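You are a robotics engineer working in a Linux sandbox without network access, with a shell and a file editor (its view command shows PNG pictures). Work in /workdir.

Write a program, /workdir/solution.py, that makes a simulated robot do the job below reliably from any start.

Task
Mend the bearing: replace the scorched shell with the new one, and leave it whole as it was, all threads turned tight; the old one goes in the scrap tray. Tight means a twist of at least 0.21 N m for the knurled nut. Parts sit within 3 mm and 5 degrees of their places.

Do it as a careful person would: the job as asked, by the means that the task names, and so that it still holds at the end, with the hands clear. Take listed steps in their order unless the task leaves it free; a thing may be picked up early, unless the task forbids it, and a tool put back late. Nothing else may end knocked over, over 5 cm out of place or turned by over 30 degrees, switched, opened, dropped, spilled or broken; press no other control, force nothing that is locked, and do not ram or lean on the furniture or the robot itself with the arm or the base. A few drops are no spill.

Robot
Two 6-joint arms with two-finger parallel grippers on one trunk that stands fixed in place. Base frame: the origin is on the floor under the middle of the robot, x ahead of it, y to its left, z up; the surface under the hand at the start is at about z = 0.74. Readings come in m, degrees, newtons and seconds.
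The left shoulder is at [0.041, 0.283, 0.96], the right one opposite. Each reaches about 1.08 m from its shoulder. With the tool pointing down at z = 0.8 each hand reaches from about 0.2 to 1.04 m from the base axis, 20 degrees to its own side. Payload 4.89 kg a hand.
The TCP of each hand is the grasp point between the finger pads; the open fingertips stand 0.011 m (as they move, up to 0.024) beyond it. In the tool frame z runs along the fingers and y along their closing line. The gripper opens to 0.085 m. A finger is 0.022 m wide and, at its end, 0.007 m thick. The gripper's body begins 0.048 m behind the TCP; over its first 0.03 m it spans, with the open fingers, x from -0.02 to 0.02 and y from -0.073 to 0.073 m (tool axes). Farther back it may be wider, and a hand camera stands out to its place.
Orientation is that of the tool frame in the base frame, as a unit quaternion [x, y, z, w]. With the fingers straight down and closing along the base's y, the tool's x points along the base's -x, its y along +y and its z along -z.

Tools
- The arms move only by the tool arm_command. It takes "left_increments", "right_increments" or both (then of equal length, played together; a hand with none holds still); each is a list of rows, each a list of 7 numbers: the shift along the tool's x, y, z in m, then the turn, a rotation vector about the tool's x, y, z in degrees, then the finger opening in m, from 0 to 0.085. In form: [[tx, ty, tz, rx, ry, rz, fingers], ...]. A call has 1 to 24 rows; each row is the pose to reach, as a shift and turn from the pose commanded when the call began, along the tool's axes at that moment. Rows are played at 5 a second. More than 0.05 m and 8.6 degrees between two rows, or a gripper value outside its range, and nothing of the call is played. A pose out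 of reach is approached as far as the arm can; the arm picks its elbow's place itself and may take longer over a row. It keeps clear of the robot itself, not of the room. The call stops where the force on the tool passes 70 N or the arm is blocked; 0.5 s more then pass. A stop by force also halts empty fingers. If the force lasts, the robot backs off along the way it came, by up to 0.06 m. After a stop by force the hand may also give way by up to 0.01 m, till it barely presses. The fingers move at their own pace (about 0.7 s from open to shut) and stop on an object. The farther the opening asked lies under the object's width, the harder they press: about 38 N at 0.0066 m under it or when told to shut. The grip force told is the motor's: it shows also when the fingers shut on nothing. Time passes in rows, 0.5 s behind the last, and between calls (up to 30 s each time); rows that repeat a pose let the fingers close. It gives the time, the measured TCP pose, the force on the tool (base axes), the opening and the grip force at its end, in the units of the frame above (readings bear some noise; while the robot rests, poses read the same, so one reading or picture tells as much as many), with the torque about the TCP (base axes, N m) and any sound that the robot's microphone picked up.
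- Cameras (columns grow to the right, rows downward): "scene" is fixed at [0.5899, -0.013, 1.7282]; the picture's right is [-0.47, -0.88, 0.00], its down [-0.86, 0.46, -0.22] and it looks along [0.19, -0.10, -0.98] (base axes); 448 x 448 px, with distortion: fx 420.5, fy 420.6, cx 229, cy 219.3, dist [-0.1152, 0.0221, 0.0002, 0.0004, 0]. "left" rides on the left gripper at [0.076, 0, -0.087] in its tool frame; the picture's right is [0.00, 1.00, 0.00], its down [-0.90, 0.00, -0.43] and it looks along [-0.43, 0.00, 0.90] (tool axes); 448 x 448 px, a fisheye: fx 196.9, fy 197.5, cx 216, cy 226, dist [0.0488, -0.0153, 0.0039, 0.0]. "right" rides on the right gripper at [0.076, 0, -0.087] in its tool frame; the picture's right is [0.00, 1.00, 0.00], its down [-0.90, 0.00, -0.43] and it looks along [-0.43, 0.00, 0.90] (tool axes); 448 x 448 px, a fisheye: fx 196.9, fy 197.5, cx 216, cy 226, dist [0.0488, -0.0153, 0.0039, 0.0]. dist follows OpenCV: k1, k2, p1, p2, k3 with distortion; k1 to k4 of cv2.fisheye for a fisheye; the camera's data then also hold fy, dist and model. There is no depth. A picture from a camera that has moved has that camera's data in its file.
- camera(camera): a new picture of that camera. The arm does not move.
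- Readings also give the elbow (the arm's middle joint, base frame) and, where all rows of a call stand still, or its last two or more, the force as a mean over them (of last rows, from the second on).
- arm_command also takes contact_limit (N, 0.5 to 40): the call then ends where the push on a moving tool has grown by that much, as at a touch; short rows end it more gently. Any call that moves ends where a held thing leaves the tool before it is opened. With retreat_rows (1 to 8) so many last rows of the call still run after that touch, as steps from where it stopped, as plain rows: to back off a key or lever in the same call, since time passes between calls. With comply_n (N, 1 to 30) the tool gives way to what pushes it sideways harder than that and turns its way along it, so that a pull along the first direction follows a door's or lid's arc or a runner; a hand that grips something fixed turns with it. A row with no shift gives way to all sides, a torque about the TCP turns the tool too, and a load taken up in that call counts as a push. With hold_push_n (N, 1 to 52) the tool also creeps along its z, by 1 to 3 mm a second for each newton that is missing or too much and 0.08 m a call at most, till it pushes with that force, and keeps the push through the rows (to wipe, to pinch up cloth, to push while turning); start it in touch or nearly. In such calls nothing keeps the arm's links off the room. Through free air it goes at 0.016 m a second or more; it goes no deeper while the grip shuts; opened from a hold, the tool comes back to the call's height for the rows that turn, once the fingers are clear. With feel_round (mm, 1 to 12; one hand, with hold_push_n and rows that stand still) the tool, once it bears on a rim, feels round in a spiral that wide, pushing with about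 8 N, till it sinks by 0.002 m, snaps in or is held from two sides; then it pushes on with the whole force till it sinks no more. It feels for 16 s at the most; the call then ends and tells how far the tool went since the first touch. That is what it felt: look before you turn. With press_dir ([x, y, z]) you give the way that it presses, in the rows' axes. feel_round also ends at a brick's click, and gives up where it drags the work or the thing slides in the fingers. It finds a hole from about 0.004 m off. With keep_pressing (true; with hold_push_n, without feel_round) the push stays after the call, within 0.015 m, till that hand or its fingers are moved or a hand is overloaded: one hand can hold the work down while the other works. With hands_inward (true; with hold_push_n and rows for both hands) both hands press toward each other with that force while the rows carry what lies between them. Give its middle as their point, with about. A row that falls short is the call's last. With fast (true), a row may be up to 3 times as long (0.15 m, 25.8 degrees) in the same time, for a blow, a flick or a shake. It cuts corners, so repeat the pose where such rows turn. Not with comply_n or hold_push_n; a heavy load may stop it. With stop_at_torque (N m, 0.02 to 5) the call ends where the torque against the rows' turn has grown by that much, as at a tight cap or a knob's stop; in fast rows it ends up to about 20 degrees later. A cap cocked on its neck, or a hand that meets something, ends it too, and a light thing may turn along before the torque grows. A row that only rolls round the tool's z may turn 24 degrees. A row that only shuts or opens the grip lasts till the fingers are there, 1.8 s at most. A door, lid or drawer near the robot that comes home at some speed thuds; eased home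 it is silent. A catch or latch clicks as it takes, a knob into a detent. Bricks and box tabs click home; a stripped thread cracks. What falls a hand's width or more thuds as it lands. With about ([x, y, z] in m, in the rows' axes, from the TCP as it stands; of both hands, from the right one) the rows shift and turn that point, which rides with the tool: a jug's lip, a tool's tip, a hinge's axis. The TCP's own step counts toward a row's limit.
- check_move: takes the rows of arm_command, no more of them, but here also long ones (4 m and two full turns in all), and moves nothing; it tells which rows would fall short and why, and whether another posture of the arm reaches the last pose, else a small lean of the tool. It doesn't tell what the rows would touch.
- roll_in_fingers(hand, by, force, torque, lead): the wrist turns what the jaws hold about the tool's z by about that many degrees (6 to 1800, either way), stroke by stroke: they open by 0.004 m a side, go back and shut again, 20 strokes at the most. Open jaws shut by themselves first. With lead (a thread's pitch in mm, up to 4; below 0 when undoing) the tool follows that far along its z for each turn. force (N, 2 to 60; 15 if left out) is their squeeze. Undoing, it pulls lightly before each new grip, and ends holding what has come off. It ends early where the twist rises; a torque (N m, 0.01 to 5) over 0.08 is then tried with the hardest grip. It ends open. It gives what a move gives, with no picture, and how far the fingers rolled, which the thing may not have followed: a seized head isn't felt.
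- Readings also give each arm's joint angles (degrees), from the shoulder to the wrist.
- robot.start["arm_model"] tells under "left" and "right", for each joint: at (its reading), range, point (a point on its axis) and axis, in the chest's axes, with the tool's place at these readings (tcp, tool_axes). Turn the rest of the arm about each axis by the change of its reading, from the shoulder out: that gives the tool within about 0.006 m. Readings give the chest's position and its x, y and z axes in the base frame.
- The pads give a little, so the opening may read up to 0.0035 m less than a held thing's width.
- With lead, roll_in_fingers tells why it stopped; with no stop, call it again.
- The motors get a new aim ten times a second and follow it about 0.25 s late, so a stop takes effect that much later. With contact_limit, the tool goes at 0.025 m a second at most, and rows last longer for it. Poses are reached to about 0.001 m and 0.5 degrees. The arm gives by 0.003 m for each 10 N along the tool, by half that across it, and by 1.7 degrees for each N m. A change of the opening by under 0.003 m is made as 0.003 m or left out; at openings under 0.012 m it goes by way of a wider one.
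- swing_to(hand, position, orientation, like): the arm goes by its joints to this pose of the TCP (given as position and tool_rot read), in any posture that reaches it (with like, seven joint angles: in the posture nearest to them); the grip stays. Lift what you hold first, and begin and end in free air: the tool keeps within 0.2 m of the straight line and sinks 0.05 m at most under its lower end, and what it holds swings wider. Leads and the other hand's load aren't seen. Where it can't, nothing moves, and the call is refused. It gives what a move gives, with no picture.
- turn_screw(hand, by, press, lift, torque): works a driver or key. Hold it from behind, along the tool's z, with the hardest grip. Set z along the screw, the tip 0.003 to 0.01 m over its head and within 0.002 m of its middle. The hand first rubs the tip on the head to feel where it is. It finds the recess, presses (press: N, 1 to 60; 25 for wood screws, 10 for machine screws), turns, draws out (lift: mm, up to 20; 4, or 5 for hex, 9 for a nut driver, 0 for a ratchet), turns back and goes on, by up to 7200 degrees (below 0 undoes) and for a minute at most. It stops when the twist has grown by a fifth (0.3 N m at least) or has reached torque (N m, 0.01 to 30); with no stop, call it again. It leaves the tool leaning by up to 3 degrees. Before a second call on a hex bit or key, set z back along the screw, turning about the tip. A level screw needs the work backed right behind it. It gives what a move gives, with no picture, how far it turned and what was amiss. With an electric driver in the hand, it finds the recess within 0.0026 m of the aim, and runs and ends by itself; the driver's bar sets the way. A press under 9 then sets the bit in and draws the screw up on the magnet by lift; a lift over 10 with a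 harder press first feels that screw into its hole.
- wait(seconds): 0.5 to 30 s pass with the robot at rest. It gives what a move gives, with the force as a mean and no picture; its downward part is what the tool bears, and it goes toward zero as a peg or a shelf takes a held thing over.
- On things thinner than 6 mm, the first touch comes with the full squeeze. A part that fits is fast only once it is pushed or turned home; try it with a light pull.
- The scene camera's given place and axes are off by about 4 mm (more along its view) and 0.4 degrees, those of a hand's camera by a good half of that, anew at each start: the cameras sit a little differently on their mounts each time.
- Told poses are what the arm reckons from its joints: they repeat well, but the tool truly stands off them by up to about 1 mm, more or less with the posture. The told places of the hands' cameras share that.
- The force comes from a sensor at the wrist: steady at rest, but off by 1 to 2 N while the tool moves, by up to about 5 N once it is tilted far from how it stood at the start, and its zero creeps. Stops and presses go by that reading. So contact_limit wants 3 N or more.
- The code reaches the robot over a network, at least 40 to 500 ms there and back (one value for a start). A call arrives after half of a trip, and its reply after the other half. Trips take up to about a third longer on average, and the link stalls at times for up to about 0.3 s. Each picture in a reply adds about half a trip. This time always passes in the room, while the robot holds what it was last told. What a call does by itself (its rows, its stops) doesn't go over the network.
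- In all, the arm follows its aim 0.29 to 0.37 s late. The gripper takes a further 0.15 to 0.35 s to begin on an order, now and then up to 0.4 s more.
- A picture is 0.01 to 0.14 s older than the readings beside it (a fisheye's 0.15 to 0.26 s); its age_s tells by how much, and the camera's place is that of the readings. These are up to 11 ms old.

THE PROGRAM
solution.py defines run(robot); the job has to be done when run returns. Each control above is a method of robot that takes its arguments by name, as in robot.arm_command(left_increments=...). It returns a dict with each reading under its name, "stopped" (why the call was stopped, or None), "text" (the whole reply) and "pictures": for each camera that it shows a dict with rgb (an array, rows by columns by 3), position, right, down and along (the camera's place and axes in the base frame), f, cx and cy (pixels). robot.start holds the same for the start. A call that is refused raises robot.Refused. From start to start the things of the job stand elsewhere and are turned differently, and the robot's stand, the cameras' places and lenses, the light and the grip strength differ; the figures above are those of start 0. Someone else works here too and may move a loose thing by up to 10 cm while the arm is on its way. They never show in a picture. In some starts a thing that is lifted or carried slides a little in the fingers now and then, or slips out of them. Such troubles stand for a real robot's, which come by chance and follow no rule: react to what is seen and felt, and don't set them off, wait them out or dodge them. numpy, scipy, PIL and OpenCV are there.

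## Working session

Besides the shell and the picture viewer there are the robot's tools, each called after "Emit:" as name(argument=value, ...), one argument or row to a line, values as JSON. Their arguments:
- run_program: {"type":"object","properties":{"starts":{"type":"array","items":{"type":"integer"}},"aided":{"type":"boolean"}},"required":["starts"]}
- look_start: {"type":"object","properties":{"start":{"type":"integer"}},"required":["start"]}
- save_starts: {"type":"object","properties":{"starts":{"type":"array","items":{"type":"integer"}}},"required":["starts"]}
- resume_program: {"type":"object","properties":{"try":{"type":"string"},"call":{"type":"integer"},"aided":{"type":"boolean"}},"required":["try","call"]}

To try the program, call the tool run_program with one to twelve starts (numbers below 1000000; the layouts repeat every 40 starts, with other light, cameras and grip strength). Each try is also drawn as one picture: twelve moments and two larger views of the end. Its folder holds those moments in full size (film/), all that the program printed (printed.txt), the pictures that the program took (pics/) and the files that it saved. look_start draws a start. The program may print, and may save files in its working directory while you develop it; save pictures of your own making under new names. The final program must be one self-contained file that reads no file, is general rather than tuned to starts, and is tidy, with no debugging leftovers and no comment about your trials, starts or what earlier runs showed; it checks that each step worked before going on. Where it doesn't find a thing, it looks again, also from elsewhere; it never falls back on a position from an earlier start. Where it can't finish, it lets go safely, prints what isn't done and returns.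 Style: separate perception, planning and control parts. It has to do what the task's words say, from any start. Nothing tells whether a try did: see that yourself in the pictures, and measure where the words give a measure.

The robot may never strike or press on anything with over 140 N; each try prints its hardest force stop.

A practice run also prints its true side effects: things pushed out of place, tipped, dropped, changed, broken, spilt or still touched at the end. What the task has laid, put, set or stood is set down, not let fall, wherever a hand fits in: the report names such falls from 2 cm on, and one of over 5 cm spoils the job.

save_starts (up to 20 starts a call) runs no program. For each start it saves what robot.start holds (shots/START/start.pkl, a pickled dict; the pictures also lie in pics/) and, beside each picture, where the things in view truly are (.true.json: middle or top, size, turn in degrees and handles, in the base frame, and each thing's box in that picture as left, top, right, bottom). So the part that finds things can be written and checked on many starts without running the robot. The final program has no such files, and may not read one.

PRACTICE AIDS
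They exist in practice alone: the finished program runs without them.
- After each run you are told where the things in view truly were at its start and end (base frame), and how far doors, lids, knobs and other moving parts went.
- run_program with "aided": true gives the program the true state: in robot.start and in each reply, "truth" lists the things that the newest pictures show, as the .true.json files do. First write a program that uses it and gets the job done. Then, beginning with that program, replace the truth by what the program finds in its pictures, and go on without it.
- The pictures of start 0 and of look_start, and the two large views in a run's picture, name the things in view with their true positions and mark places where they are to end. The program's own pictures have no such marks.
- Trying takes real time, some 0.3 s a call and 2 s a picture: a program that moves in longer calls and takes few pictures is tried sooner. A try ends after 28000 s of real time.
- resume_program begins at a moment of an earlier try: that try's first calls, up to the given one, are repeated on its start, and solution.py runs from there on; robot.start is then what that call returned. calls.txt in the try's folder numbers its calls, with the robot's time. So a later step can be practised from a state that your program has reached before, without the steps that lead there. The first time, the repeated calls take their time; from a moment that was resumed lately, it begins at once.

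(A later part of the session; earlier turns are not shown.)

```bash
cd /workdir && cat src/25_kinds.py src/30_fit.py
```

```text
PAD_HALF_WIDTH = 11 * MM
Grasp = namedtuple('Grasp', 'tool width opening gripper cost')
Grasp.__doc__ = """The tool's pose in a part's frame, the width gripped, the opening to come in with, the room
that the gripper takes meanwhile, and a cost that grows as the hold gets poorer."""


def strip(start, end, count=13):
    return np.linspace(start, end, count)


def grasps_across(shape, closing, width, contacts, pitches, depths, sideways=(0,), cost=0.0):
    """Grasps that close along one axis of a part on the contact points given (mm, in the plane between the
    pads). Pitch 0 comes from above; depth is how far the fingertips pass the middle of the contacts."""
    closing, contacts = unit(closing), np.asarray(contacts, float) * MM
    width, opening = width * MM, width * MM + 13 * MM
    gripper, grasps = Gripper(width + 2 * MM, opening), []
    for pitch, depth, aside, flip in product(pitches, depths, sideways, (1, -1)):
        inward = turn(closing, pitch)[:3, :3] @ (0, 0, -1.0)
        across = np.cross(closing, inward)
        tips = contacts.mean(0) + (depth * inward + aside * across) * MM
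        tool = pose(tips - tip_reach(width) * inward, np.c_[flip * across, flip * closing, inward])
        on_pad = contacts[((contacts - tips) @ inward < 0) & (np.abs((contacts - tips) @ across) < PAD_HALF_WIDTH)]
        purchase = np.linalg.norm(np.ptp(on_pad, axis=0)) if len(on_pad) else 0.0
        if purchase > 6 * MM and gripper.clearance(tool, shape.outline) > 0.5 * MM:
            grasps.append(Grasp(tool, width, opening, gripper, cost + 10 * MM / purchase + abs(aside) / 20))
    return grasps


def shell_grasps(shape):
    flange = [(x, 0, z) for x in range(-24, 25, 3) for z in range(1, 29, 3)
              if np.hypot(x, z) > 15.2 and abs(x) + z < 46]
    over_shaft = [(x, 0, z) for x in (-8, 0, 8) for z in (20, 22, 28)]
    others = grasps_across(shape, (0, 1, 0), 44.9, flange, range(0, 360, 15), (-4, 2, 8), (-8, 0, 8), 0.3)
    others += grasps_across(shape, (1, 0, 0), 40.0, [(0, y, z) for y in (-9, 9) for z in (1, 5, 12)], (0, 180), [2.5],
                            cost=0.6)
    for end in (-20.6, 20.6):
        others += grasps_across(shape, (1, 0, 0), 49.6, strip((0, end, 0), (0, end, 21)), range(0, 360, 15),
                                (0, 6), (-6, 0, 6), 1.0)
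    return grasps_across(shape, (0, 1, 0), 44.9, over_shaft, [0], [3.5]), others


def cap_grasps(shape):
    oiler = strip((0, 0, 31), (0, 0, 45))
    face = [(x, 0, z) for x in range(-27, 28, 3) for z in range(1, 30, 3) if abs(x) > 21 or z > 22]
    return (grasps_across(shape, (1, 0, 0), 12.9, oiler, [0], [6])
            + grasps_across(shape, (0, 1, 0), 12.9, oiler, [0], [6], cost=1.0),
            grasps_across(shape, (0, 1, 0), 34.8, face, range(0, 360, 15), (2, 8), cost=1.5))


def nut_grasps(shape):
    def all_round(*how):
        grasps = grasps_across(shape, (0, 1, 0), 28.0, strip((0, 0, 5), (0, 0, 17)), *how)
        return [grasp._replace(tool=way @ grasp.tool) for way in [turn('z', angle) for angle in range(0, 180, 15)]
                for grasp in grasps]

    return all_round([0], [7.5]), all_round(range(0, 360, 10), (-1, 2, 5), (-6, -3, 0, 3, 6), 0.5)


class Kind:
    """A kind of thing: its shape, telling colour and symmetry about z, the score of a clear sighting, the
    ways it can rest, the grasps that suit its seat on the bearing, and all its grasps."""

    def __init__(self, prisms, colour, period, clear_score, spacing, other_rests=(), grasps=lambda shape: ([], [])):
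        self.shape = Shape(prisms, spacing * MM)
        self.colour, self.period, self.clear_score = colour, period, clear_score
        self.rests = [self.grounded(way) for way in (np.eye(4), *other_rests)]
        self.seating, others = grasps(self.shape)
        self.grasps = self.seating + others
        self.hull = convex_hull(self.shape.points[self.shape.colours == colour])
        self.turns = np.array([turn('z', angle) for angle in range(0, 360, period)])

    def grounded(self, way):
        """The thing turned this way, with its middle over the origin and its lowest point on z = 0."""
        middle = carry(way, self.shape.middle)
        return shift(-middle[0], -middle[1], -self.shape.lowest(way)) @ way

    def twins(self, place):
        """The poses that look the same as this one."""
        return place @ self.turns

    def twin_like(self, place, other):
        return min(self.twins(place), key=lambda twin: angle_between(twin, other))


SHELL_RESTS = turn('y', 90), turn('x', 90), turn('x', 180)
HOUSING = Kind(housing_prisms(), 'blue', 180, 0.6, 2.5)
NEW_SHELL = Kind(shell_prisms('bronze'), 'bronze', 180, 0.68, 2, SHELL_RESTS, shell_grasps)
OLD_SHELL = Kind(shell_prisms('scorched'), 'scorched', 180, 0.6, 2, SHELL_RESTS, shell_grasps)
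CAP = Kind(cap_prisms(), 'blue', 180, 0.68, 2, [turn('x', 90)], cap_grasps)
NUT = Kind(nut_prisms(), 'steel', 15, 0.7, 1.5, [turn('y', 90), turn('y', 180)], nut_grasps)
TRAY = Kind(tray_prisms(), 'red', 180, 0.5, 4)
BOARD = Kind(board_prisms(), 'wood', 90, 0.4, 4)
BEARING = Kind(housing_prisms() + shell_prisms('scorched') + cap_prisms()
               + nut_prisms(-42, 30) + nut_prisms(42, 30), 'blue', 180, 0.55, 2.5)

# ======================================================================================================
# Perception: pictures, and fitting part models to their edges
# ======================================================================================================

class Estimate:
    """A pose under estimation, and how far it may stray from its first value along and about its own axes."""

    def __init__(self, value, mm=0.0, degrees=0.0):
        self.prior, self.value = value.copy(), value.copy()
        self.spread = np.r_[np.broadcast_to(mm, 3) * MM, np.radians(np.broadcast_to(degrees, 3))]

    @property
    def free(self):
        return self.spread.any()

    def restart(self):
        self.value = self.prior.copy()


class Body:
    """A shape that sits at an offset from an estimated pose."""

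    def __init__(self, shape, estimate, offset=np.eye(4)):
        self.shape, self.offset = shape, offset
        self.estimate = estimate if isinstance(estimate, Estimate) else Estimate(estimate)

    @property
    def place(self):
        return self.estimate.value @ self.offset


def disc(radius):
    size = 2 * int(round(radius)) + 1
    return cv2.getStructuringElement(cv2.MORPH_ELLIPSE, (size, size))


def log_colours(image):
    """Redness, yellowness and brightness; differences in these hardly depend on a camera's gain or cast."""
    red, green, blue = np.moveaxis(np.log(image + 8.0), 2, 0)
    return np.dstack([red - green, green - blue, green])


def table_tint(rgb):
    """The colour of the wooden table: the warmest of the large, mildly coloured areas of a wide view."""
    colours = log_colours(cv2.GaussianBlur(np.asarray(rgb, np.float32), (0, 0), 0.8)).reshape(-1, 3)
    colours = colours[(np.abs(colours[:, 0] - colours[:, 1]) < 0.22) & (np.abs(colours[:, 2] - 4.7) < 0.7)]
    warmth, levels = colours[:, 0] + colours[:, 1], np.arange(-0.4, 1.1, 0.02)
    counts = ndimage.gaussian_filter1d(np.histogram(warmth, levels)[0].astype(float), 1.2)
    peaks = (counts == ndimage.maximum_filter1d(counts, 5)) & (counts > 0.08 * counts.max())
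    return np.median(colours[np.abs(warmth - levels[:-1][peaks][-1] - 0.01) < 0.04], axis=0)


def colour_masks(image, tint):
    """The pixels that have each of the colours which tell the things apart."""
    redness, yellowness, brightness = np.moveaxis(log_colours(image) - tint, 2, 0)
    plain = (np.abs(redness) < 0.04) & (np.abs(yellowness) < 0.04) & (np.abs(brightness) < 0.5)
    brightness = brightness - (np.median(brightness[plain]) if plain.sum() > 1000 else 0.0)
    warmth, skew = redness + yellowness, redness - yellowness
    blue = (redness < -0.3) & (yellowness < -0.33)
    return {'table': (np.abs(warmth + 0.01) < 0.15) & (np.abs(skew) < 0.12) & (brightness > -0.9) & (brightness < 0.27),
            'wood': (warmth > -0.12) & (warmth < 0.25) & (skew < 0.03) & (brightness >= 0.27),
            'bronze': (yellowness > 0.2) & ((redness > 0.06) | (image[..., 0] > 240)) & (skew < 0),
            'red': (redness > 0.3) & (yellowness < 0.5 * redness),
            'blue': blue,
            'steel': (warmth <= -0.15) & ~blue & (brightness > -0.7),
            'scorched': (brightness < -0.55) & (warmth > -0.22) & (redness < 0.3) & (yellowness < 0.2)}


class View:
    """A picture with its lens, its camera's place (corrected by the mount's estimate) and what blocks it."""

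    def __init__(self, picture, tint, mount, blockers=()):
        self.image = cv2.GaussianBlur(np.asarray(picture['rgb'], np.float32), (0, 0), 0.6)
        self.masks = colour_masks(self.image, tint)
        axes = Rotation.from_matrix(np.c_[picture['right'], picture['down'], picture['along']]).as_matrix()
        self.told = pose(picture['position'], axes)
        self.mount, self.blockers = mount, list(blockers)
        self.focal = np.array([picture['f'], picture.get('fy', picture['f'])], float)
        self.centre = np.array([picture['cx'], picture['cy']], float)
        self.fisheye = picture.get('model') == 'fisheye'
        self.dist = np.r_[np.asarray(picture.get('dist', ()), float), np.zeros(5)][:5]
        self.size = np.array(self.image.shape[1::-1])
        self.hidden = self._hidden_pixels()

    def _hidden_pixels(self):
        columns, rows = np.meshgrid(*(np.arange(1.5, length, 4) for length in self.size))
        pixels = np.c_[columns.ravel(), rows.ravel()]
        hidden = ~self.covers(pixels, 0)
        rays = self.rays(pixels[~hidden])
        hits = [body.shape.first_hit(body.place, self.eye, rays) for body in self.blockers]
        hidden[~hidden] = np.isfinite(np.min(hits + [np.full(len(rays), np.inf)], axis=0))
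        return cv2.resize(hidden.reshape(rows.shape).astype(np.uint8), tuple(self.size), interpolation=0) > 0

    @property
    def frame(self):
        return self.told @ self.mount.value

    @property
    def eye(self):
        return self.frame[:3, 3]

    def pixels_of(self, local):
        """Pixels of points that are given in the camera's own axes."""
        k = self.dist
        if self.fisheye:
            radial = np.maximum(np.hypot(local[:, 0], local[:, 1]), 1e-9)
            angle = np.arctan2(radial, local[:, 2])
            bent = angle * (1 + angle ** 2 * (k[0] + angle ** 2 * (k[1] + angle ** 2 * (k[2] + angle ** 2 * k[3]))))
            flat = local[:, :2] * (bent / radial)[:, None]
        else:
            x, y = np.clip(local[:, :2] / np.maximum(local[:, 2:], 1e-6), -1.1, 1.1).T
            r2 = x * x + y * y
            gain = 1 + r2 * (k[0] + r2 * (k[1] + r2 * k[4]))
            flat = np.c_[x * gain + 2 * k[2] * x * y + k[3] * (r2 + 2 * x * x),
                         y * gain + 2 * k[3] * x * y + k[2] * (r2 + 2 * y * y)]
        return flat * self.focal + self.centre

    def project(self, points):
        return self.pixels_of(carry(inverse(self.frame), points))

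    def rays(self, pixels):
        """Unit directions, in the base frame, of the rays through these pixels."""
        pixels = np.asarray(pixels, float).reshape(-1, 1, 2)
        matrix = np.array([[self.focal[0], 0, self.centre[0]], [0, self.focal[1], self.centre[1]], [0, 0, 1]])
        flat = (cv2.fisheye.undistortPoints(pixels, matrix, self.dist[:4]) if self.fisheye
                else cv2.undistortPoints(pixels, matrix, self.dist)).reshape(-1, 2)
        return unit(np.c_[flat, np.ones(len(flat))]) @ self.frame[:3, :3].T

    def on_level(self, pixels, height):
        """Where the rays through these pixels meet a level plane."""
        rays = self.rays(pixels)
        return self.eye + rays * ((height - self.eye[2]) / np.minimum(rays[:, 2], -0.05))[:, None]

    def covers(self, pixels, margin=3):
        inside = np.all((pixels >= margin) & (pixels < self.size - 1 - margin), axis=1)
        if self.fisheye:
            inside &= np.linalg.norm(pixels - self.centre, axis=1) < self.size.min() / 2 - 4 - margin
        return inside

    def sample(self, pixels):
        """The picture's colours at an array of pixels (... x 2)."""
        flat = pixels.reshape(-1, 2).astype(np.float32)
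        padded = np.vstack([flat, np.zeros((1024 - len(flat) % 1024, 2), np.float32)]).reshape(-1, 1024, 2)
        values = cv2.remap(self.image, padded, None, cv2.INTER_LINEAR, borderMode=cv2.BORDER_REPLICATE)
        return values.reshape(-1, 3)[:len(flat)].reshape(*pixels.shape[:-1], 3)

    def shows(self, mask, points):
        """For each point, whether it lies in the picture on a pixel of the mask."""
        pixels = self.project(points)
        columns, rows = np.clip(np.round(pixels), 0, self.size - 1).astype(int).T
        return mask[rows, columns] & self.covers(pixels, 0) & ((points - self.eye) @ self.frame[:3, 2] > 0)

    def scale(self, point):
        """Pixels for each metre at a point."""
        return self.focal[0] / np.linalg.norm(point - self.eye)

    def silhouette(self, bodies, colour=None, margin=2):
        """A mask of the bodies, or of those of their pieces that have a colour."""
        mask = np.zeros(self.hidden.shape, np.uint8)
        for body in bodies:
            for prism in body.shape.prisms:
                corners = carry(body.place, prism.corners)
                if colour in (None, prism.colour) and ((corners - self.eye) @ self.frame[:3, 2]).min() > 0:
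                    cv2.fillConvexPoly(mask, cv2.convexHull(np.round(self.project(corners)).astype(np.int32)), 1)
        return cv2.dilate(mask, disc(margin)) > 0

    def sees(self, points, bodies=()):
        """Which points lie in the picture with nothing in front of them."""
        seen = self.covers(self.project(points))
        if seen.any():
            offsets = points[seen] - self.eye
            distances = np.linalg.norm(offsets, axis=1)
            free = np.ones(len(offsets), bool)
            for body in [*bodies, *self.blockers]:
                hits = body.shape.first_hit(body.place, self.eye, offsets / distances[:, None])
                free &= hits > distances - 0.3 * MM
            seen[seen] = free
        return seen

    def visible_edges(self, body, bodies):
        """Indices of the body's edge samples that should show as edges in this picture."""
        edges, place = body.shape.edges, body.place
        sight = edges[:, :3] - carry(inverse(place), self.eye)
        first, second = (sight * edges[:, 6:9]).sum(1) < 0, (sight * edges[:, 9:12]).sum(1) < 0
        end_on = np.abs((unit(sight) * edges[:, 3:6]).sum(1)) > 0.96
        chosen = np.nonzero(np.where(edges[:, 12] > 0, first | second, first != second) & ~end_on)[0]
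        outward = unit(edges[chosen, 6:9] + edges[chosen, 9:12])
        return chosen[self.sees(carry(place, edges[chosen, :3] + 0.15 * MM * outward), bodies)]


class EdgeMatch:
    """For the visible edge samples of one body in one view: the picture's edge found next to each."""

    STEP = 0.5
    CLEAR_EDGE = 8.0

    def __init__(self, view, body, bodies, reach):
        self.view, self.body = view, body
        self.chosen = view.visible_edges(body, bodies)
        edges = body.shape.edges[self.chosen]
        self.points = carry(body.offset, edges[:, :3])
        pixels = view.project(carry(body.place, edges[:, :3]))
        along = unit(view.project(carry(body.place, edges[:, :3] + 0.1 * MM * edges[:, 3:6])) - pixels)
        self.across = np.c_[-along[:, 1], along[:, 0]]
        steps = np.arange(-reach - 2 * self.STEP, reach + 2.1 * self.STEP, self.STEP)
        line = pixels[:, None] + steps[:, None] * self.across[:, None]
        profile = sum(view.sample(line + side * along[:, None]) for side in (-1, 0, 1)) / 3
        slope = np.linalg.norm(profile[:, 2:] - profile[:, :-2], axis=2) / (2 * self.STEP)
        before, here, after, steps = slope[:, :-2], slope[:, 1:-1], slope[:, 2:], steps[2:-2]
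        appeal = np.sqrt(here) * np.exp(-0.5 * (steps / (0.6 * reach)) ** 2) * ((here >= before) & (here > after))
        rows, best = np.arange(len(pixels)), appeal.argmax(1)
        before, here, after = before[rows, best], here[rows, best], after[rows, best]
        fine = np.clip(0.5 * (after - before) / np.maximum(2 * here - before - after, 1e-6), -0.5, 0.5)
        self.found = pixels + (steps[best] + fine * self.STEP)[:, None] * self.across
        self.strength = np.clip((here - 2.0) / self.CLEAR_EDGE, 0, 1) * (appeal[rows, best] > 0)

    def linearised(self):
        """The misses in pixels, and how they change with small motions of the body and of the camera."""
        body_to_camera = inverse(self.view.frame) @ self.body.estimate.value
        local = carry(body_to_camera, self.points)
        pixels = self.view.pixels_of(local)
        slope = np.stack([((self.view.pixels_of(local + 1e-5 * axis) - pixels) * self.across).sum(1) / 1e-5
                          for axis in np.eye(3)], axis=1)
        own = slope @ body_to_camera[:3, :3]
        misses = ((pixels - self.found) * self.across).sum(1)
        return misses, np.c_[own, np.cross(self.points, own)], -np.c_[slope, np.cross(local, slope)]

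    def agreement(self):
        """For each sample, 1 where a clear edge lies right on it, down to 0 where there is none."""
        return self.strength * np.exp(-0.5 * (self.linearised()[0] / 0.7) ** 2)


def fit_edges(views, bodies, reaches=(5, 3, 2, 1.5), scenery=()):
    """Moves the free estimates of the bodies and of the cameras' mounts till the models' edges lie on
    those of the pictures. Gives the share of the models' edges that the pictures bear out."""
    unknowns = [e for e in dict.fromkeys([b.estimate for b in bodies] + [v.mount for v in views]) if e.free]
    spread = np.maximum(np.concatenate([e.spread for e in unknowns] + [[]]), 1e-8)
    matches = []
    for reach in reaches:
        matches = [EdgeMatch(view, body, [*bodies, *scenery], reach) for view in views for body in bodies]
        for _ in range(3 if unknowns else 0):
            strayed = np.concatenate([motion_of(inverse(e.prior) @ e.value) for e in unknowns])
            normal, pull = np.eye(len(spread)), -strayed / spread
            for match in matches:
                misses, by_body, by_camera = match.linearised()
                slopes = np.zeros((len(misses), len(spread)))
                for estimate, block in ((match.body.estimate, by_body), (match.view.mount, by_camera)):
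                    if estimate.free:
                        column = 6 * unknowns.index(estimate)
                        slopes[:, column:column + 6] = block * spread[column:column + 6]
                weights = match.strength / (1 + (misses / (0.35 * reach)) ** 2) / (0.5 + 0.1 * reach ** 2)
                normal += slopes.T @ (slopes * weights[:, None])
                pull -= slopes.T @ (misses * weights)
            for estimate, step in zip(unknowns, (np.linalg.solve(normal, pull) * spread).reshape(-1, 6)):
                estimate.value = estimate.value @ small_motion(step)
    borne_out = np.concatenate([match.agreement() for match in matches])
    return borne_out.sum() / max(len(borne_out), 20)
```

```bash
cd /workdir && cat src/35_find.py
```

```text
# ======================================================================================================
# Perception: finding things, and the bare parts of the table
# ======================================================================================================

Sighting = namedtuple('Sighting', 'place score')
Patch = namedtuple('Patch', 'centre extents on_table')
Patch.__doc__ = 'A patch of one colour: its middle pixel, how far it extends in each direction, and its surroundings.'
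DIRECTIONS = np.array(circle(1.0, sides=16))
LEVEL_FREEDOM, FULL_FREEDOM, SEAT_FREEDOM = ((8, 8, 0), (0, 0, 15)), (8, 15), ((0.7, 0.7, 3), 1)
BOARD_HEIGHT = 14 * MM


def find_patches(view, kind, known, table):
    """Patches of a kind's colour and about its size, which none of the known bodies accounts for."""
    mask = view.masks[kind.colour] & ~view.hidden & ~view.silhouette(known, kind.colour)
    scale = view.focal[0] / max(view.eye[2] - table, 0.1)
    mask = cv2.morphologyEx(mask.astype(np.uint8), cv2.MORPH_OPEN, disc(1))
    mask = cv2.morphologyEx(mask, cv2.MORPH_CLOSE, disc(0.07 * kind.shape.radius * scale))
    explained = view.hidden | view.silhouette(known)
    patches = []
    for contour in cv2.findContours(mask, cv2.RETR_LIST, cv2.CHAIN_APPROX_SIMPLE)[0]:
        centre, radius = cv2.minEnclosingCircle(contour)
        expected = kind.shape.radius * view.scale(view.on_level(centre, table)[0])
        if cv2.contourArea(contour, True) < 0 and 0.35 * expected < radius < 1.7 * expected:
            inside = cv2.fillConvexPoly(np.zeros_like(mask), cv2.convexHull(contour), 1)
            ring = (cv2.dilate(inside, disc(3 + 0.15 * radius)) > cv2.dilate(inside, disc(2))) & ~explained
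            on_table = ((view.masks['table'] | view.masks['wood'])[ring].sum() + 10) / (ring.sum() + 10)
            patches.append(Patch(np.array(centre), (contour[:, 0] @ DIRECTIONS.T).max(0) + 0.5, on_table))
    return patches


def match_outline(view, kind, patch, ways, levels):
    """Poses, each a way of lying on one of the levels, ranked by how well their outline matches a patch's."""
    ways = np.array([lifted(way, level) for level in levels for way in ways])
    middles = ways[:, :3, :3] @ kind.shape.middle + ways[:, :3, 3]
    hulls = (kind.hull - kind.shape.middle) @ ways[:, :3, :3].transpose(0, 2, 1)
    pixels = np.tile(patch.centre, (len(ways), 1))
    for _ in range(2):
        centres = view.on_level(pixels, middles[:, 2])
        outlines = view.project((hulls + centres[:, None]).reshape(-1, 3)).reshape(len(ways), -1, 2)
        gaps = patch.extents - (outlines @ DIRECTIONS.T).max(1)
        steps = gaps @ DIRECTIONS * 2 / len(DIRECTIONS)
        pixels = pixels + steps
    misfits = np.abs(gaps - steps @ DIRECTIONS.T).mean(1) / patch.extents.mean()
    ways[:, :3, 3] += view.on_level(pixels, middles[:, 2]) - middles
    return [Sighting(ways[k], max(0.0, 1 - 3 * misfits[k])) for k in np.argsort(misfits)]


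def varied(kind, guesses, count):
    """The first few guesses that differ from one another by more than a fit can make up for."""
    chosen = []
    for guess in guesses:
        twins = kind.twins(guess.place)
        if not any(distance(guess.place, other.place) < 12 * MM
                   and np.einsum('kij,ij->k', twins[:, :3, :3], other.place[:3, :3]).max() > 2.87 for other in chosen):
            chosen.append(guess)
        if len(chosen) == count:
            break
    return chosen


def ways_of_lying(kind, how):
    """Poses on z = 0: 'upright', on any other of its faces ('toppled'), 'leaning', or 'anyhow'."""
    turns = [turn('z', angle) for angle in range(0, 360, 15)]
    own = turns[:kind.period // 15]
    if how == 'upright':
        return [way @ kind.rests[0] for way in own]
    if how == 'toppled':
        return [way @ rest for rest in kind.rests[1:] for way in turns]
    tilts = (20,) if how == 'leaning' else (45, 75, 105, 135, 160)
    return [kind.grounded(towards @ turn('y', tilt) @ way) for tilt in tilts for towards in turns[::2]
            for way in own[::1 if how == 'leaning' else 2]]


def colour_agreement(view, kind, place, known):
    """The share of a thing's visible upper faces that has their colours in the picture."""
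    shape = kind.shape
    normals = shape.normals @ place[:3, :3].T
    points = carry(place, shape.points) + 0.3 * MM * normals
    seen = (normals[:, 2] > 0.3) & ((unit(view.eye - points) * normals).sum(1) > 0.2)
    seen[seen] = view.sees(points[seen], [Body(shape, place), *known])
    groups = [(colour, points[seen & (shape.colours == colour)]) for colour in view.masks]
    return np.mean([view.shows(view.masks[colour], group).sum() / max(len(group), 8) for colour, group in groups
                    if colour == kind.colour or len(group) > 0.2 * seen.sum()])


def refine(kind, place, views, known, freedom, reaches=(5, 3, 2, 1.5)):
    """Fits a pose to the pictures; its score tells how well their edges and colours bear it out."""
    middle = pose(carry(place, kind.shape.middle))
    body = Body(kind.shape, Estimate(middle, *freedom), inverse(middle) @ place)
    for view in views:
        view.mount.restart()
    edges = fit_edges(views, [body], reaches, known)
    return Sighting(body.place, edges * min(1.0, 0.3 + colour_agreement(views[0], kind, body.place, known)))


def rough_sightings(view, kind, known, table):
    """Where things of a kind seem to stand in a wide view, the likeliest first."""
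    sightings = []
    for patch in find_patches(view, kind, known, table):
        best = match_outline(view, kind, patch, ways_of_lying(kind, 'upright'), [table])[0]
        steepness = -unit(best.place[:3, 3] - view.eye)[2]
        if patch.on_table > 0.3 and steepness > 0.35:
            colour = colour_agreement(view, kind, best.place, known)
            sightings.append(Sighting(best.place, (0.2 + best.score) * (0.2 + colour) * min(1.0, 0.3 + patch.on_table)))
    return sorted(sightings, key=lambda sighting: -sighting.score)


def find_pose(kind, views, known, table, near, radius):
    """The best pose, however it lies, for a thing that shows in the first view close to a point."""
    view, best = views[0], Sighting(None, 0.0)
    patches = [(np.linalg.norm(view.on_level(patch.centre, near[2])[0] - near), patch)
               for patch in find_patches(view, kind, known, table) if patch.on_table > 0.2]
    patches = [patch for gap, patch in sorted(patches, key=lambda entry: entry[0]) if gap < radius][:3]
    loose = bool(kind.grasps)
    stages = (('upright', 5), ('leaning', 12), ('toppled', 8), ('anyhow', 20)) if loose else (('upright', 3),)
    for how, count in stages:
        level = how in ('upright', 'toppled')
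        for patch in patches:
            ray = view.rays(patch.centre)
            reach = min([body.shape.first_hit(body.place, view.eye, ray)[0] for body in known], default=np.inf)
            under = {table, table + BOARD_HEIGHT, max(table, view.eye[2] + ray[0, 2] * reach)} if loose else {table}
            for guess in varied(kind, match_outline(view, kind, patch, ways_of_lying(kind, how), under), count):
                place, score = refine(kind, guess.place, views, known, LEVEL_FREEDOM if level else FULL_FREEDOM)
                sunk = max(0.0, table - kind.shape.lowest(place) - 2 * MM)
                score *= (1.0 if level else 0.93) * np.exp(-sunk / (15 * MM))
                if score > best.score:
                    best = Sighting(place, score)
        if best.score > kind.clear_score:
            break
    return best


def fit_held(kind, tool, place, view, known):
    """Fits a thing between the fingers: first as it was gripped, then as it may have slid or turned there."""
    pads = tool @ shift(z=15 * MM)

    def fit(slide, freedom, reaches):
        body = Body(kind.shape, Estimate(pads @ slide, *freedom), inverse(pads) @ place)
        edges = fit_edges([view], [body], reaches, known)
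        return Sighting(body.place, edges * min(1.0, 0.3 + colour_agreement(view, kind, body.place, known)))

    spin = 0.5 if kind.colour != 'blue' else 3.0
    gripped = fit(np.eye(4), ((1.5, 0.3, 0.7), (0.3, 0.5, spin)), (5, 3, 2, 1.5))
    if gripped.score > kind.clear_score:
        return gripped
    slides = [shift(x, 0, z) @ turn('y', angle)
              for x, z, angle in product((0, -4 * MM, 4 * MM), (0, 5 * MM), (0, -12, 12))]
    slid = max((fit(slide, ((4, 0.3, 4), (1.5, 10, 2 * spin)), (6, 4, 3, 2, 1.5)) for slide in slides),
               key=lambda sighting: sighting.score)
    return slid if slid.score > gripped.score + 0.04 else gripped


class TableMap:
    """Which parts of the table have been seen bare, and what unknown things may stand on the rest."""

    CELL = 5 * MM
    CORNER = np.array([0.0, -0.9])
    SLOPE, TALLEST = 2.0, 0.28

    def __init__(self):
        self.evidence = np.zeros((280, 360))
        self.centres = self.CORNER + self.CELL * (np.indices(self.evidence.shape).reshape(2, -1).T + 0.5)
        self.clutter = self.inland = np.zeros(self.evidence.shape)

    def add(self, view, known, table):
        """Weighs a picture in; near views count for more than far ones, and new ones for more than old."""
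        points = np.c_[self.centres, np.full(len(self.centres), table)]
        offsets = points - view.eye
        distances = np.linalg.norm(offsets, axis=1)
        in_view = (-offsets[:, 2] > 0.45 * distances) & view.shows(~view.hidden, points)
        explained = in_view & view.shows(view.silhouette(known, None, 3), points)
        self.evidence.ravel()[explained] = np.maximum(self.evidence.ravel()[explained], 0)
        seen = in_view & ~explained
        votes = np.where(view.shows(view.masks['table'], points[seen]), 1, -1) * (view.focal[0] / distances[seen]) ** 2
        old = self.evidence.ravel()[seen]
        self.evidence.ravel()[seen] = old * (1 - 0.6 * np.minimum(1, np.abs(votes) / (np.abs(old) + 1))) + votes
        bare = cv2.morphologyEx((self.evidence > 0).astype(np.uint8), cv2.MORPH_OPEN, disc(3))
        pieces, count = ndimage.label(cv2.dilate(bare, disc(4)))
        if count:
            largest = bare * (pieces == 1 + np.bincount(pieces.ravel())[1:].argmax())
            top = cv2.fillConvexPoly(np.zeros_like(bare), cv2.convexHull(cv2.findNonZero(largest)), 1)
            self.inland = self.CELL * ndimage.distance_transform_edt(top)
            covered = ndimage.binary_fill_holes(self.evidence < 0) & (largest == 0) & (self.evidence != 0)
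            covered = cv2.morphologyEx(covered.astype(np.uint8), cv2.MORPH_OPEN, disc(2))
            depth = self.CELL * ndimage.distance_transform_edt(covered)
            self.clutter = np.minimum(self.SLOPE * depth, self.TALLEST) * (self.inland > 0.02)

    def at(self, layer, points):
        cells = np.clip(((points[..., :2] - self.CORNER) / self.CELL).astype(int), 0, np.array(layer.shape) - 1)
        return layer[cells[..., 0], cells[..., 1]]

    def room(self, bodies):
        """For each cell, how far it lies from the bodies and from all that is not bare table."""
        taken = cv2.morphologyEx((self.evidence <= 0).astype(np.uint8), cv2.MORPH_OPEN, np.ones((2, 2), np.uint8))
        for body in bodies:
            cells = ((carry(body.place, body.shape.outline)[:, 1::-1] - self.CORNER[::-1]) / self.CELL).astype(np.int32)
            cv2.fillConvexPoly(taken, cv2.convexHull(cells), 1)
        return self.CELL * ndimage.distance_transform_edt((taken == 0) & (self.inland > 0))
```

```bash
cd /workdir && cat src/40_plan.py
```

```text
# ======================================================================================================
# Planning: what is known of the workplace, what an arm reaches, and how to take, carry and lay things
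# ======================================================================================================

STANDOFF = 45 * MM
Goal = namedtuple('Goal', 'place cost')
Transfer = namedtuple('Transfer', 'grasp place')


class Part:
    """A thing of the job, its pose (None while it is held or unknown) and its seat in the bearing's frame."""

    def __init__(self, name, kind, seat=None):
        self.name, self.kind, self.seat, self.place = name, kind, seat, None

    @property
    def middle(self):
        return carry(self.place, self.kind.shape.middle)


class Workplace:
    """All that is known of the table and the things on it."""

    def __init__(self):
        self.table, self.map = NOMINAL_TABLE, TableMap()
        self.bearing = Part('bearing', BEARING)
        self.tray, self.board = Part('scrap tray', TRAY), Part('parts board', BOARD)
        self.old_shell = Part('scorched shell', OLD_SHELL, np.eye(4))
        self.new_shell = Part('new shell', NEW_SHELL, np.eye(4))
        self.cap = Part('cap', CAP, np.eye(4))
        self.nuts = [Part(name, NUT, shift(side * STUD_OFFSET, 0, CAP_TOP))
                     for name, side in (('first nut', -1), ('second nut', 1))]
        self.parts = [self.bearing, self.tray, self.board, self.old_shell, self.new_shell, self.cap, *self.nuts]

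    def set_bearing(self, place):
        """From here on the bearing is known as a housing with parts on their seats."""
        self.bearing.kind, self.bearing.place = HOUSING, place
        self.table = place[2, 3] - SHAFT_HEIGHT
        for part in (self.old_shell, self.cap, *self.nuts):
            part.place = self.seat(part)

    def seat(self, part):
        return self.bearing.place @ part.seat

    def height_on_seat(self, part):
        """How far a part stands above its seat, or None if it is not in line with that."""
        offset = inverse(self.seat(part)) @ part.place
        return offset[2, 3] if np.hypot(*offset[:2, 3]) < 4 * MM and lean(offset) < 10 else None

    def lies_in_tray(self, part):
        middle = carry(inverse(self.tray.place), part.middle)
        return np.all(np.abs(middle - TRAY.shape.middle) < np.ptp(TRAY.shape.hull, axis=0) / 2)

    def bodies(self, without=None):
        return [Body(part.kind.shape, part.place) for part in self.parts
                if part.place is not None and part is not without]

    def obstacles(self, without=None):
        """Points all over the known things."""
        return np.vstack([np.zeros((0, 3))] + [carry(body.place, points) for body in self.bodies(without)
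                                               for points in (body.shape.outline, body.shape.points)])

    def clutter_tops(self):
        heights = self.map.clutter.ravel()
        return np.c_[self.map.centres, self.table + heights][heights > 0]

    def depth_in_clutter(self, points):
        """How deep the worst of each group of points lies in the room that unknown things may take."""
        heights = self.map.at(self.map.clutter, points)
        return np.maximum((self.table + heights - points[..., 2]) * (heights > 0), 0).max(-1)


class Chain:
    """The joints of one arm, to tell which tool poses it reaches and in what posture."""

    LEAST_BEND, END_MARGIN = 14, 8
    LINK_RADIUS = 0.07

    def __init__(self, start, hand):
        model = start['arm_model'][hand]
        chest = pose(start['chest position'], np.transpose(start['chest axes']))
        real = np.linalg.norm(model['axis'], axis=1) > 0.5
        self.axes = unit(np.array(model['axis'])[real]) @ chest[:3, :3].T
        self.points = carry(chest, np.array(model['point'])[real])
        self.home = np.array(model['at'])[real]
        self.limits = np.array(model['range'])[real] + (self.END_MARGIN, -self.END_MARGIN)
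        self.limits[2, 0] = self.LEAST_BEND
        self.tool = chest @ pose(model['tcp'], Rotation.from_matrix(np.transpose(model['tool_axes'])).as_matrix())
        self.roll_sign = np.sign(self.axes[-1] @ self.tool[:3, 2])

    def forward(self, angles):
        """For rows of joint angles: the tool's pose, and each joint's axis and place."""
        frames, axes, points = np.tile(np.eye(4), (len(angles), 1, 1)), [], []
        for axis, point, change in zip(self.axes, self.points, np.radians(angles - self.home).T):
            axes.append(frames[:, :3, :3] @ axis)
            points.append(frames[:, :3, :3] @ point + frames[:, :3, 3])
            step = np.tile(np.eye(4), (len(angles), 1, 1))
            step[:, :3, :3] = Rotation.from_rotvec(np.outer(change, axis)).as_matrix()
            step[:, :3, 3] = point - step[:, :3, :3] @ point
            frames = frames @ step
        return frames @ self.tool, np.stack(axes, 1), np.stack(points, 1)

    def postures(self, tools):
        """For each tool pose: whether it is reached, the wrist's roll, and points under the forearm and wrist."""
        angles = np.tile(self.home, (len(tools), 1))
        angles[:, -1] += self.roll_sign * roll_between(self.tool, tools)
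        for _ in range(18):
            reached, axes, points = self.forward(angles)
            misses = np.c_[tools[:, :3, 3] - reached[:, :3, 3],
                           Rotation.from_matrix(tools[:, :3, :3] @ reached[:, :3, :3].swapaxes(1, 2)).as_rotvec()]
            slopes = np.concatenate([np.cross(axes, reached[:, None, :3, 3] - points), axes], axis=2)
            steps = np.linalg.solve(slopes @ slopes.swapaxes(1, 2) + 1e-4 * np.eye(6), slopes @ misses[..., None])[..., 0]
            angles += np.degrees(steps / np.maximum(1, np.abs(steps).max(1, keepdims=True) / 0.4))
            angles[:, :-1] = np.clip(angles[:, :-1], *self.limits[:-1].T)
        rolls = self.roll_sign * wrap(angles[:, -1])
        good = (np.abs(misses).max(1) < 1 * MM) & (np.abs(rolls) < self.limits[-1, 1])
        links = np.linspace(points[:, 2:5], points[:, 3:6], 5, axis=1).reshape(len(tools), -1, 3)
        return good, rolls, links - (0, 0, self.LINK_RADIUS)


class Planner:
    """Chooses grasps, places, viewpoints and routes by their costs."""

    MOST_TILT, MARGIN, LOWEST_CARRY = 55, 20 * MM, 45 * MM

    def __init__(self, work):
        self.work = work

    def efforts(self, arm, tools):
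        """The cost for an arm of each tool pose; endless where it does not get there."""
        good, rolls, links = arm.chain.postures(tools)
        good &= links[..., 2].min(1) > self.work.table
        return np.where(good, np.abs(rolls - arm.roll) / 400 + self.work.depth_in_clutter(links) / 0.02, np.inf)

    def crowding(self, tool, gripper, obstacles):
        """The cost of having little room round the gripper; endless where it would touch something."""
        room = gripper.clearance(tool, obstacles[np.linalg.norm(obstacles - tool[:3, 3], axis=1) < 0.15])
        if room < 0.5 * MM:
            return np.inf
        return 3 * max(0.0, 1 - room / (12 * MM)) + self.work.depth_in_clutter(carry(tool, gripper.corners)) / 0.03

    def ranked(self, arm, tools, grasps, costs, obstacles):
        """Yields the cost and index of each tool pose that the arm can take with its grasp, the cheap ones first."""
        tilts = np.degrees(np.arccos(np.clip(-tools[:, 2, 2], -1, 1)))
        corners = np.array([grasp.gripper.corners for grasp in grasps])
        lowest = (corners @ tools[:, 2, :3, None]).min((1, 2)) + tools[:, 2, 3]
        costs = costs + tilts / 25
        usable = np.nonzero((tilts < self.MOST_TILT) & (lowest > self.work.table + 1.5 * MM))[0]
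        usable = usable[np.argsort(costs[usable])]
        for batch in (usable[k:k + 100] for k in range(0, len(usable), 100)):
            totals = costs[batch] + self.efforts(arm, lifted(tools[batch], STANDOFF))
            entries = [(total + self.crowding(tools[k], grasps[k].gripper, obstacles), k)
                       for total, k in zip(totals, batch) if total < np.inf]
            yield from sorted(entry for entry in entries if entry[0] < np.inf)

    def takes(self, arm, part, grasps):
        """Yields the cost and grasp for each way to take a part where it lies."""
        tools = part.place @ np.array([grasp.tool for grasp in grasps])
        costs = np.array([grasp.cost for grasp in grasps])
        for cost, k in self.ranked(arm, tools, grasps, costs, self.work.obstacles(part)):
            yield cost, grasps[k]

    def put(self, arm, part, grasp, goals):
        """The cost and place of the best goal for a part held in this grasp; the place is None if there is none."""
        if not goals:
            return np.inf, None
        places, costs = (np.array(column) for column in zip(*goals))
        best = next(self.ranked(arm, places @ grasp.tool, [grasp] * len(goals), costs, self.work.obstacles(part)), None)
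        return (np.inf, None) if best is None else (best[0], places[best[1]])

    def transfer(self, arm, part, grasps, goals):
        """The best way to take a part and bring it to one of the goals, or None."""
        ways = ((cost, grasp, *self.put(arm, part, grasp, goals)) for cost, grasp in self.takes(arm, part, grasps))
        ways = [(take + put, Transfer(grasp, place))
                for take, grasp, put, place in islice((way for way in ways if way[3] is not None), 6)]
        return min(ways, key=lambda way: way[0])[1] if ways else None

    def reaches_over(self, arm, points, height):
        """For each point, the least cost of holding the tool straight down at a height over it."""
        tools = np.array([shift(*point[:2], height) @ turn('z', angle) @ DOWN for point in points for angle in (0, 90)])
        return self.efforts(arm, tools).reshape(-1, 2).min(1)

    def spots(self, part, rest, arms):
        """Goals on bare table near the bearing, clear of its edge and of other things, that all these arms reach."""
        work, shape = self.work, part.kind.shape
        room = work.map.room(work.bodies(part))
        steps = np.arange(-0.36, 0.37, 0.015)
        points = np.array(list(product(steps, steps))) + work.bearing.place[:2, 3]
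        points = points[work.map.at(room, points) > 25 * MM]
        if not len(points):
            return []
        ways = np.array([turn('z', angle) @ rest for angle in range(0, 360, 30)])
        feet = points[:, None, None] + np.array([carry(way, shape.hull)[:, :2] for way in ways])
        free, inland = work.map.at(room, feet).min(2), work.map.at(work.map.inland, feet).min(2)
        costs = (np.linalg.norm(points - work.bearing.place[:2, 3], axis=1)[:, None] / 0.08
                 + np.maximum(40 * MM - free, 0) / (8 * MM) + np.maximum(90 * MM - inland, 0) / (25 * MM))
        costs[(free < 10 * MM) | (inland < 25 * MM)] = np.inf
        for arm in arms:
            costs += self.reaches_over(arm, points, work.table + 0.2)[:, None]
        goals = []
        for _ in range(5):
            k = costs.min(1).argmin()
            goals += [Goal(shift(*points[k], work.table) @ twin, cost) for way, cost in zip(ways, costs[k])
                      if cost < np.inf for twin in part.kind.twins(way)]
            costs[np.linalg.norm(points - points[k], axis=1) < 40 * MM] = np.inf
        return goals

    def in_tray(self, rest):
        floor = self.work.tray.place @ shift(z=TRAY_FLOOR)
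        return [Goal(floor @ turn('z', angle) @ rest, 0.0) for angle in range(0, 360, 30)]

    def viewpoint(self, arm, point, height, unlike=()):
        """The cost and tool pose of the best view down on a point that differs from the earlier views given."""
        choices = list(product((0.04, 0.07, 0.10, 0.14, 0.19), range(0, 360, 30)))
        tools = np.array([shift(*point[:2], self.work.table + height) @ turn('z', angle) @ DOWN @ shift(-ahead)
                          for ahead, angle in choices])
        corners = Gripper(FULL_OPENING).corners @ tools[:, :3, :3].swapaxes(1, 2) + tools[:, None, :3, 3]
        costs = self.efforts(arm, tools) + self.work.depth_in_clutter(corners) / 0.03
        costs += np.array([ahead / 0.03 for ahead, _ in choices])
        for earlier in unlike:
            costs += 1.5 * (np.abs(roll_between(earlier, tools)) < 80)
        best = tools[costs.argmin()]
        return costs.min(), at_height(best, max(best[2, 3], self.clear_height(best, best, arm.solid)))

    def clear_height(self, start, end, solid):
        """The least height of the tool at which the points that ride with it pass over everything on a way."""
        offsets = np.vstack([solid @ frame[:3, :3].T for frame in (start, end)])
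        radii = np.hypot(offsets[:, 0], offsets[:, 1]) + self.MARGIN
        things = np.vstack([self.work.obstacles(), self.work.clutter_tops()])
        gaps = distances_to_line(things, start[:3, 3], end[:3, 3])
        near = gaps < radii.max()
        depths = np.where(radii > gaps[near, None], -offsets[:, 2], -np.inf).max(1)
        return np.max(things[near, 2] + depths + self.MARGIN,
                      initial=self.work.table + self.LOWEST_CARRY - offsets[:, 2].min())

    def route(self, start, end, solid):
        """The poses to pass on a way that goes up, across and down."""
        height = self.clear_height(start, end, solid)
        return [at_height(frame, height) for frame in (start, end) if frame[2, 3] < height - 3 * MM] + [end]
```

```bash
cd /workdir && cat src/50_control.py
```

```text
# ======================================================================================================
# Control: cameras, arm moves, and the skills of the hands
# ======================================================================================================

class Mishap(Exception):
    """A step did not go as planned; it can be tried again."""


class Unfinished(Exception):
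    """The job cannot be finished."""


Load = namedtuple('Load', 'part grasp')


class Camera:
    def __init__(self, robot, name, mount):
        self.robot, self.name, self.mount = robot, name, mount
        self.tint = table_tint(robot.start['pictures'][name]['rgb'])

    def view(self, blockers=()):
        return View(self.robot.camera(camera=self.name)['pictures'][self.name], self.tint, self.mount, blockers)


class Arm:
    """One arm, its gripper and its camera. Rows count from the commanded pose, so that is kept as the aim."""

    ROW_TURN, ROW_ROLL, CALL_ROWS = 8.0, 23.9, 21

    def __init__(self, robot, hand, readings):
        self.robot, self.hand, self.readings = robot, hand, readings
        self.chain = Chain(robot.start, hand)
        self.camera = Camera(robot, hand, Estimate(np.eye(4), 2.5, 0.3))
        self.aim, self.opening = self.tool, min(self.width, FULL_OPENING)
        self.load, self.parked = None, False

    def reading(self, name):
        return self.readings[f'{self.hand}_{name}']

    @property
    def tool(self):
        return pose(self.reading('position'), Rotation.from_quat(self.reading('tool_rot')).as_matrix())

    @property
    def width(self):
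        return self.reading('width')

    @property
    def roll(self):
        """The wrist's angle, counted about the tool's z."""
        return self.chain.roll_sign * self.reading('joint angles')[-1]

    @property
    def twist(self):
        """The torque against a roll about the tool's z."""
        return -np.dot(self.reading('moment'), self.tool[:3, 2])

    @property
    def load_place(self):
        return self.tool @ inverse(self.load.grasp.tool)

    @property
    def solid(self):
        """Points, in the tool's frame, that outline the gripper and what it holds."""
        if not self.load:
            return Gripper(0.0, FULL_OPENING).corners
        hull = carry(inverse(self.load.grasp.tool), self.load.part.kind.shape.hull)
        return np.vstack([self.load.grasp.gripper.corners, hull])

    def _note(self, reply):
        """Takes the readings of a reply in, and makes sure that the load is still held."""
        self.readings.update(reply)
        if self.load and (self.width < self.load.grasp.width - 4 * MM or 'left the tool' in (reply['stopped'] or '')):
            part, part.place = self.load.part, self.load_place
            self.load, self.aim = None, self.tool
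            raise Mishap(f'the {part.name} slipped out of the fingers')

    def _play(self, steps, end, **limits):
        """Plays steps (a shift, then a rotation vector in degrees). Tells whether one of the limits ended them."""
        start, rows = self.aim, [[*map(float, step), float(self.opening)] for step in steps]
        reply = self.robot.arm_command(**{f'{self.hand}_increments': rows}, **limits)
        self._note(reply)
        stopped, line = reply['stopped'] or '', unit(end[:3, 3] - start[:3, 3])
        if "row's line" in stopped:
            self.aim = pose(start[:3, 3] + line * (line @ (self.tool[:3, 3] - start[:3, 3])), start[:3, :3])
        elif stopped or any('out of reach' in name for name in reply):
            self.aim = self.tool
        else:
            self.aim = end
        if stopped and 'asked' not in stopped:
            raise Mishap(f'the {self.hand} arm was stopped')
        return bool(stopped)

    def move(self, target, opening=None, stride=0.04, **limits):
        """Goes straight to a pose, rolling the way that the wrist allows. Tells whether a limit ended the move."""
        self.opening = self.opening if opening is None else opening
        start, way = self.aim, target[:3, 3] - self.aim[:3, 3]
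        roll = roll_between(start, target)
        if abs(roll) > 5 or np.linalg.norm(way) > 0.1:
            wanted = self.chain.postures(target[None])[1][0] - self.roll
            roll = wanted + wrap(roll - wanted)
        swing = motion_of(inverse(start @ turn('z', roll)) @ target) * (0, 0, 0, 1, 1, 1)
        angle = np.hypot(roll, np.degrees(np.linalg.norm(swing)))
        count = 1 + int(max(np.linalg.norm(way) / stride, angle / self.ROW_TURN))
        path = [pose(share * way) @ start @ turn('z', share * roll) @ small_motion(share * swing)
                for share in np.arange(1, count + 1) / count]
        for leg in np.array_split(path, 1 + (count - 1) // self.CALL_ROWS):
            steps = np.array([motion_of(inverse(self.aim) @ frame) for frame in leg])
            if self._play(np.c_[steps[:, :3], np.degrees(steps[:, 3:])], leg[-1], **limits):
                return True
        if not limits and np.linalg.norm(way) > 0.01:
            drift = motion_of(inverse(self.aim) @ self.tool)
            self.aim = self.aim @ small_motion(drift * (1.0 if np.linalg.norm(drift[:3]) > 4 * MM else 0.3))
        return False

    def feel_to(self, target, force, stride=3 * MM):
        """Moves slowly towards a pose till the hand meets this force; tells whether it did."""
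        return self.move(target, stride=stride, contact_limit=force)

    def roll_by(self, degrees, lead=0.0, row=ROW_ROLL, **limits):
        """Rolls round the tool's z, advancing by a lead for each turn. Tells whether a limit ended the roll."""
        count, advance = int(np.ceil(abs(degrees) / row + 1e-6)), lead * degrees / 360
        steps = np.outer(np.arange(1, count + 1) / count, (0, 0, advance, 0, 0, degrees))
        return self._play(steps, self.aim @ shift(z=advance) @ turn('z', degrees), **limits)

    def grip(self, opening):
        self.opening = max(opening, 0.0)
        self._play([np.zeros(6)], self.aim)

    def settle(self):
        self._note({'stopped': None, **self.robot.wait(seconds=0.5)})

    def view(self, of_load=False):
        """A picture from the hand's camera, once the arm is at rest."""
        self.settle()
        blockers = [Body(Gripper(self.width), self.tool)]
        if self.load and not of_load:
            blockers.append(Body(self.load.part.kind.shape, self.load_place))
        return self.camera.view(blockers)


class Hands:
    """Carries things about with either arm, while the other waits out of the way."""

    PARKING = {'left': (0.55, 0.38, 1.10), 'right': (0.55, -0.38, 1.10)}
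    SQUEEZE, TOUCH = 8 * MM, 5.0

    def __init__(self, robot, planner):
        readings = dict(robot.start)
        self.arms = [Arm(robot, hand, readings) for hand in self.PARKING]
        self.planner = planner

    def _follow(self, arm, target, opening):
        *route, end = self.planner.route(arm.aim, target, arm.solid)
        for waypoint in route:
            arm.move(waypoint)
        arm.move(end, opening)

    def park(self, arms=None):
        for arm in self.arms if arms is None else arms:
            if not arm.parked:
                target = pose(self.PARKING[arm.hand]) @ DOWN
                if arm.aim[2, 3] > self.planner.work.table + 0.2:
                    arm.move(at_height(arm.aim, max(arm.aim[2, 3], target[2, 3])))
                self._follow(arm, target, None)
                arm.parked = True

    def travel(self, arm, target, opening=None):
        self.park([other for other in self.arms if other is not arm])
        arm.parked = False
        self._follow(arm, target, opening)

    def reach_round(self, arm, part, grasp):
        """Brings the open fingers to either side of a part."""
        tool = part.place @ grasp.tool
        self.travel(arm, tool @ shift(z=-STANDOFF), grasp.opening)
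        arm.feel_to(tool, self.TOUCH, 5 * MM)
        if distance(arm.tool, tool) > 4 * MM:
            self.withdraw(arm)
            raise Mishap(f'the fingers did not get round the {part.name}')

    def shut_on(self, arm, part, grasp):
        arm.grip(grasp.width - self.SQUEEZE)
        if abs(arm.width - grasp.width) > 3.5 * MM:
            self.release(arm, grasp.opening)
            raise Mishap(f'the fingers did not shut on the {part.name}')

    def lift(self, arm, part, grasp):
        """Raises a part that the fingers have shut on."""
        arm.load, part.place = Load(part, grasp), None
        arm.move(lifted(arm.aim, STANDOFF + 5 * MM), stride=10 * MM)

    def take(self, arm, part, grasp):
        self.reach_round(arm, part, grasp)
        self.shut_on(arm, part, grasp)
        self.lift(arm, part, grasp)

    def withdraw(self, arm):
        arm.move(arm.aim @ shift(z=-STANDOFF), stride=15 * MM)

    def release(self, arm, opening):
        arm.load = None
        arm.grip(opening)
        self.withdraw(arm)

    def lay(self, arm, place):
        """Lowers the load till it rests on something at this place, and lets it go."""
        part, grasp = arm.load
        tool = place @ grasp.tool
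        self.travel(arm, lifted(tool, STANDOFF))
        touched = arm.feel_to(lifted(tool, -15 * MM), self.TOUCH)
        if not touched or arm.tool[2, 3] > tool[2, 3] + 15 * MM:
            arm.move(lifted(tool, STANDOFF))
            raise Mishap(f'the {part.name} did not come to rest where it should')
        part.place = place
        self.release(arm, grasp.opening)


class Threads:
    """Turns the knurled nuts on their studs, a stroke of the wrist at a time."""

    STROKE_END, OPEN, LIGHT, HARD = 165, 36 * MM, 24 * MM, 0.0
    RESISTANCE, AIM_TWIST, LEAST_TWIST = 0.1, 0.35, 0.27

    def __init__(self, arm):
        self.arm = arm

    def wind_back(self, direction):
        self.arm.grip(self.OPEN)
        self.arm.roll_by(-direction * self.STROKE_END - self.arm.roll)

    def stroke(self, direction, **limits):
        """Turns the nut with a light grip as far as the wrist goes; gives the angle and whether a limit ended it."""
        self.arm.grip(self.LIGHT)
        if self.arm.width < self.LIGHT + 1.5 * MM:
            raise Mishap('the fingers missed the nut')
        before = self.arm.roll
        stopped = self.arm.roll_by(direction * self.STROKE_END - before, THREAD_PITCH, **limits)
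        return abs(self.arm.roll - before), stopped

    def holds(self):
        """Whether the nut in the fingers withstands a light pull; if not, it has been lifted a little."""
        start = self.arm.aim
        held = self.arm.feel_to(lifted(start, 7 * MM), 4.0, 1.5 * MM)
        if held:
            self.arm.move(start)
        return held

    def undo(self, height):
        """Unscrews the nut between the fingers, which stands this high on its seat, and ends holding it."""
        to_go = (THREAD_START - CAP_TOP - height) / THREAD_PITCH * 360
        for count in range(12):
            self.wind_back(-1)
            if count == 0 or to_go < -360:
                self.arm.grip(self.HARD)
                self.arm.roll_by(-20, row=3)
            to_go -= self.stroke(-1)[0]
            if to_go < 0 and not self.holds():
                return
        raise Mishap('the nut did not come off')

    def tighten(self):
        """Turns the nut on in small steps with the hardest grip; gives the greatest twist that it took."""
        self.arm.grip(self.OPEN)
        idle = self.arm.twist
        if self.arm.roll > self.STROKE_END - 90:
            self.arm.roll_by(-120)
        self.arm.settle()
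        idle = (idle + self.arm.twist) / 2
        self.arm.grip(self.HARD)
        twists = [0.0]
        while len(twists) < 30 and twists[-1] < self.AIM_TWIST and (len(twists) < 6 or max(twists) > 0.15):
            self.arm.roll_by(2.5, row=1.25)
            twists.append(self.arm.twist - idle)
        self.arm.grip(self.OPEN)
        return max(twists)

    def run_down(self):
        """Screws the nut between the fingers on till it is tight; gives the number of turns that this took."""
        turned = 0.0
        for _ in range(14):
            self.wind_back(1)
            angle, resisted = self.stroke(1, stop_at_torque=self.RESISTANCE)
            turned += angle
            if (resisted or turned > 7 * 360) and self.tighten() > self.LEAST_TWIST:
                return turned / 360
        raise Mishap('the nut did not get tight')
```

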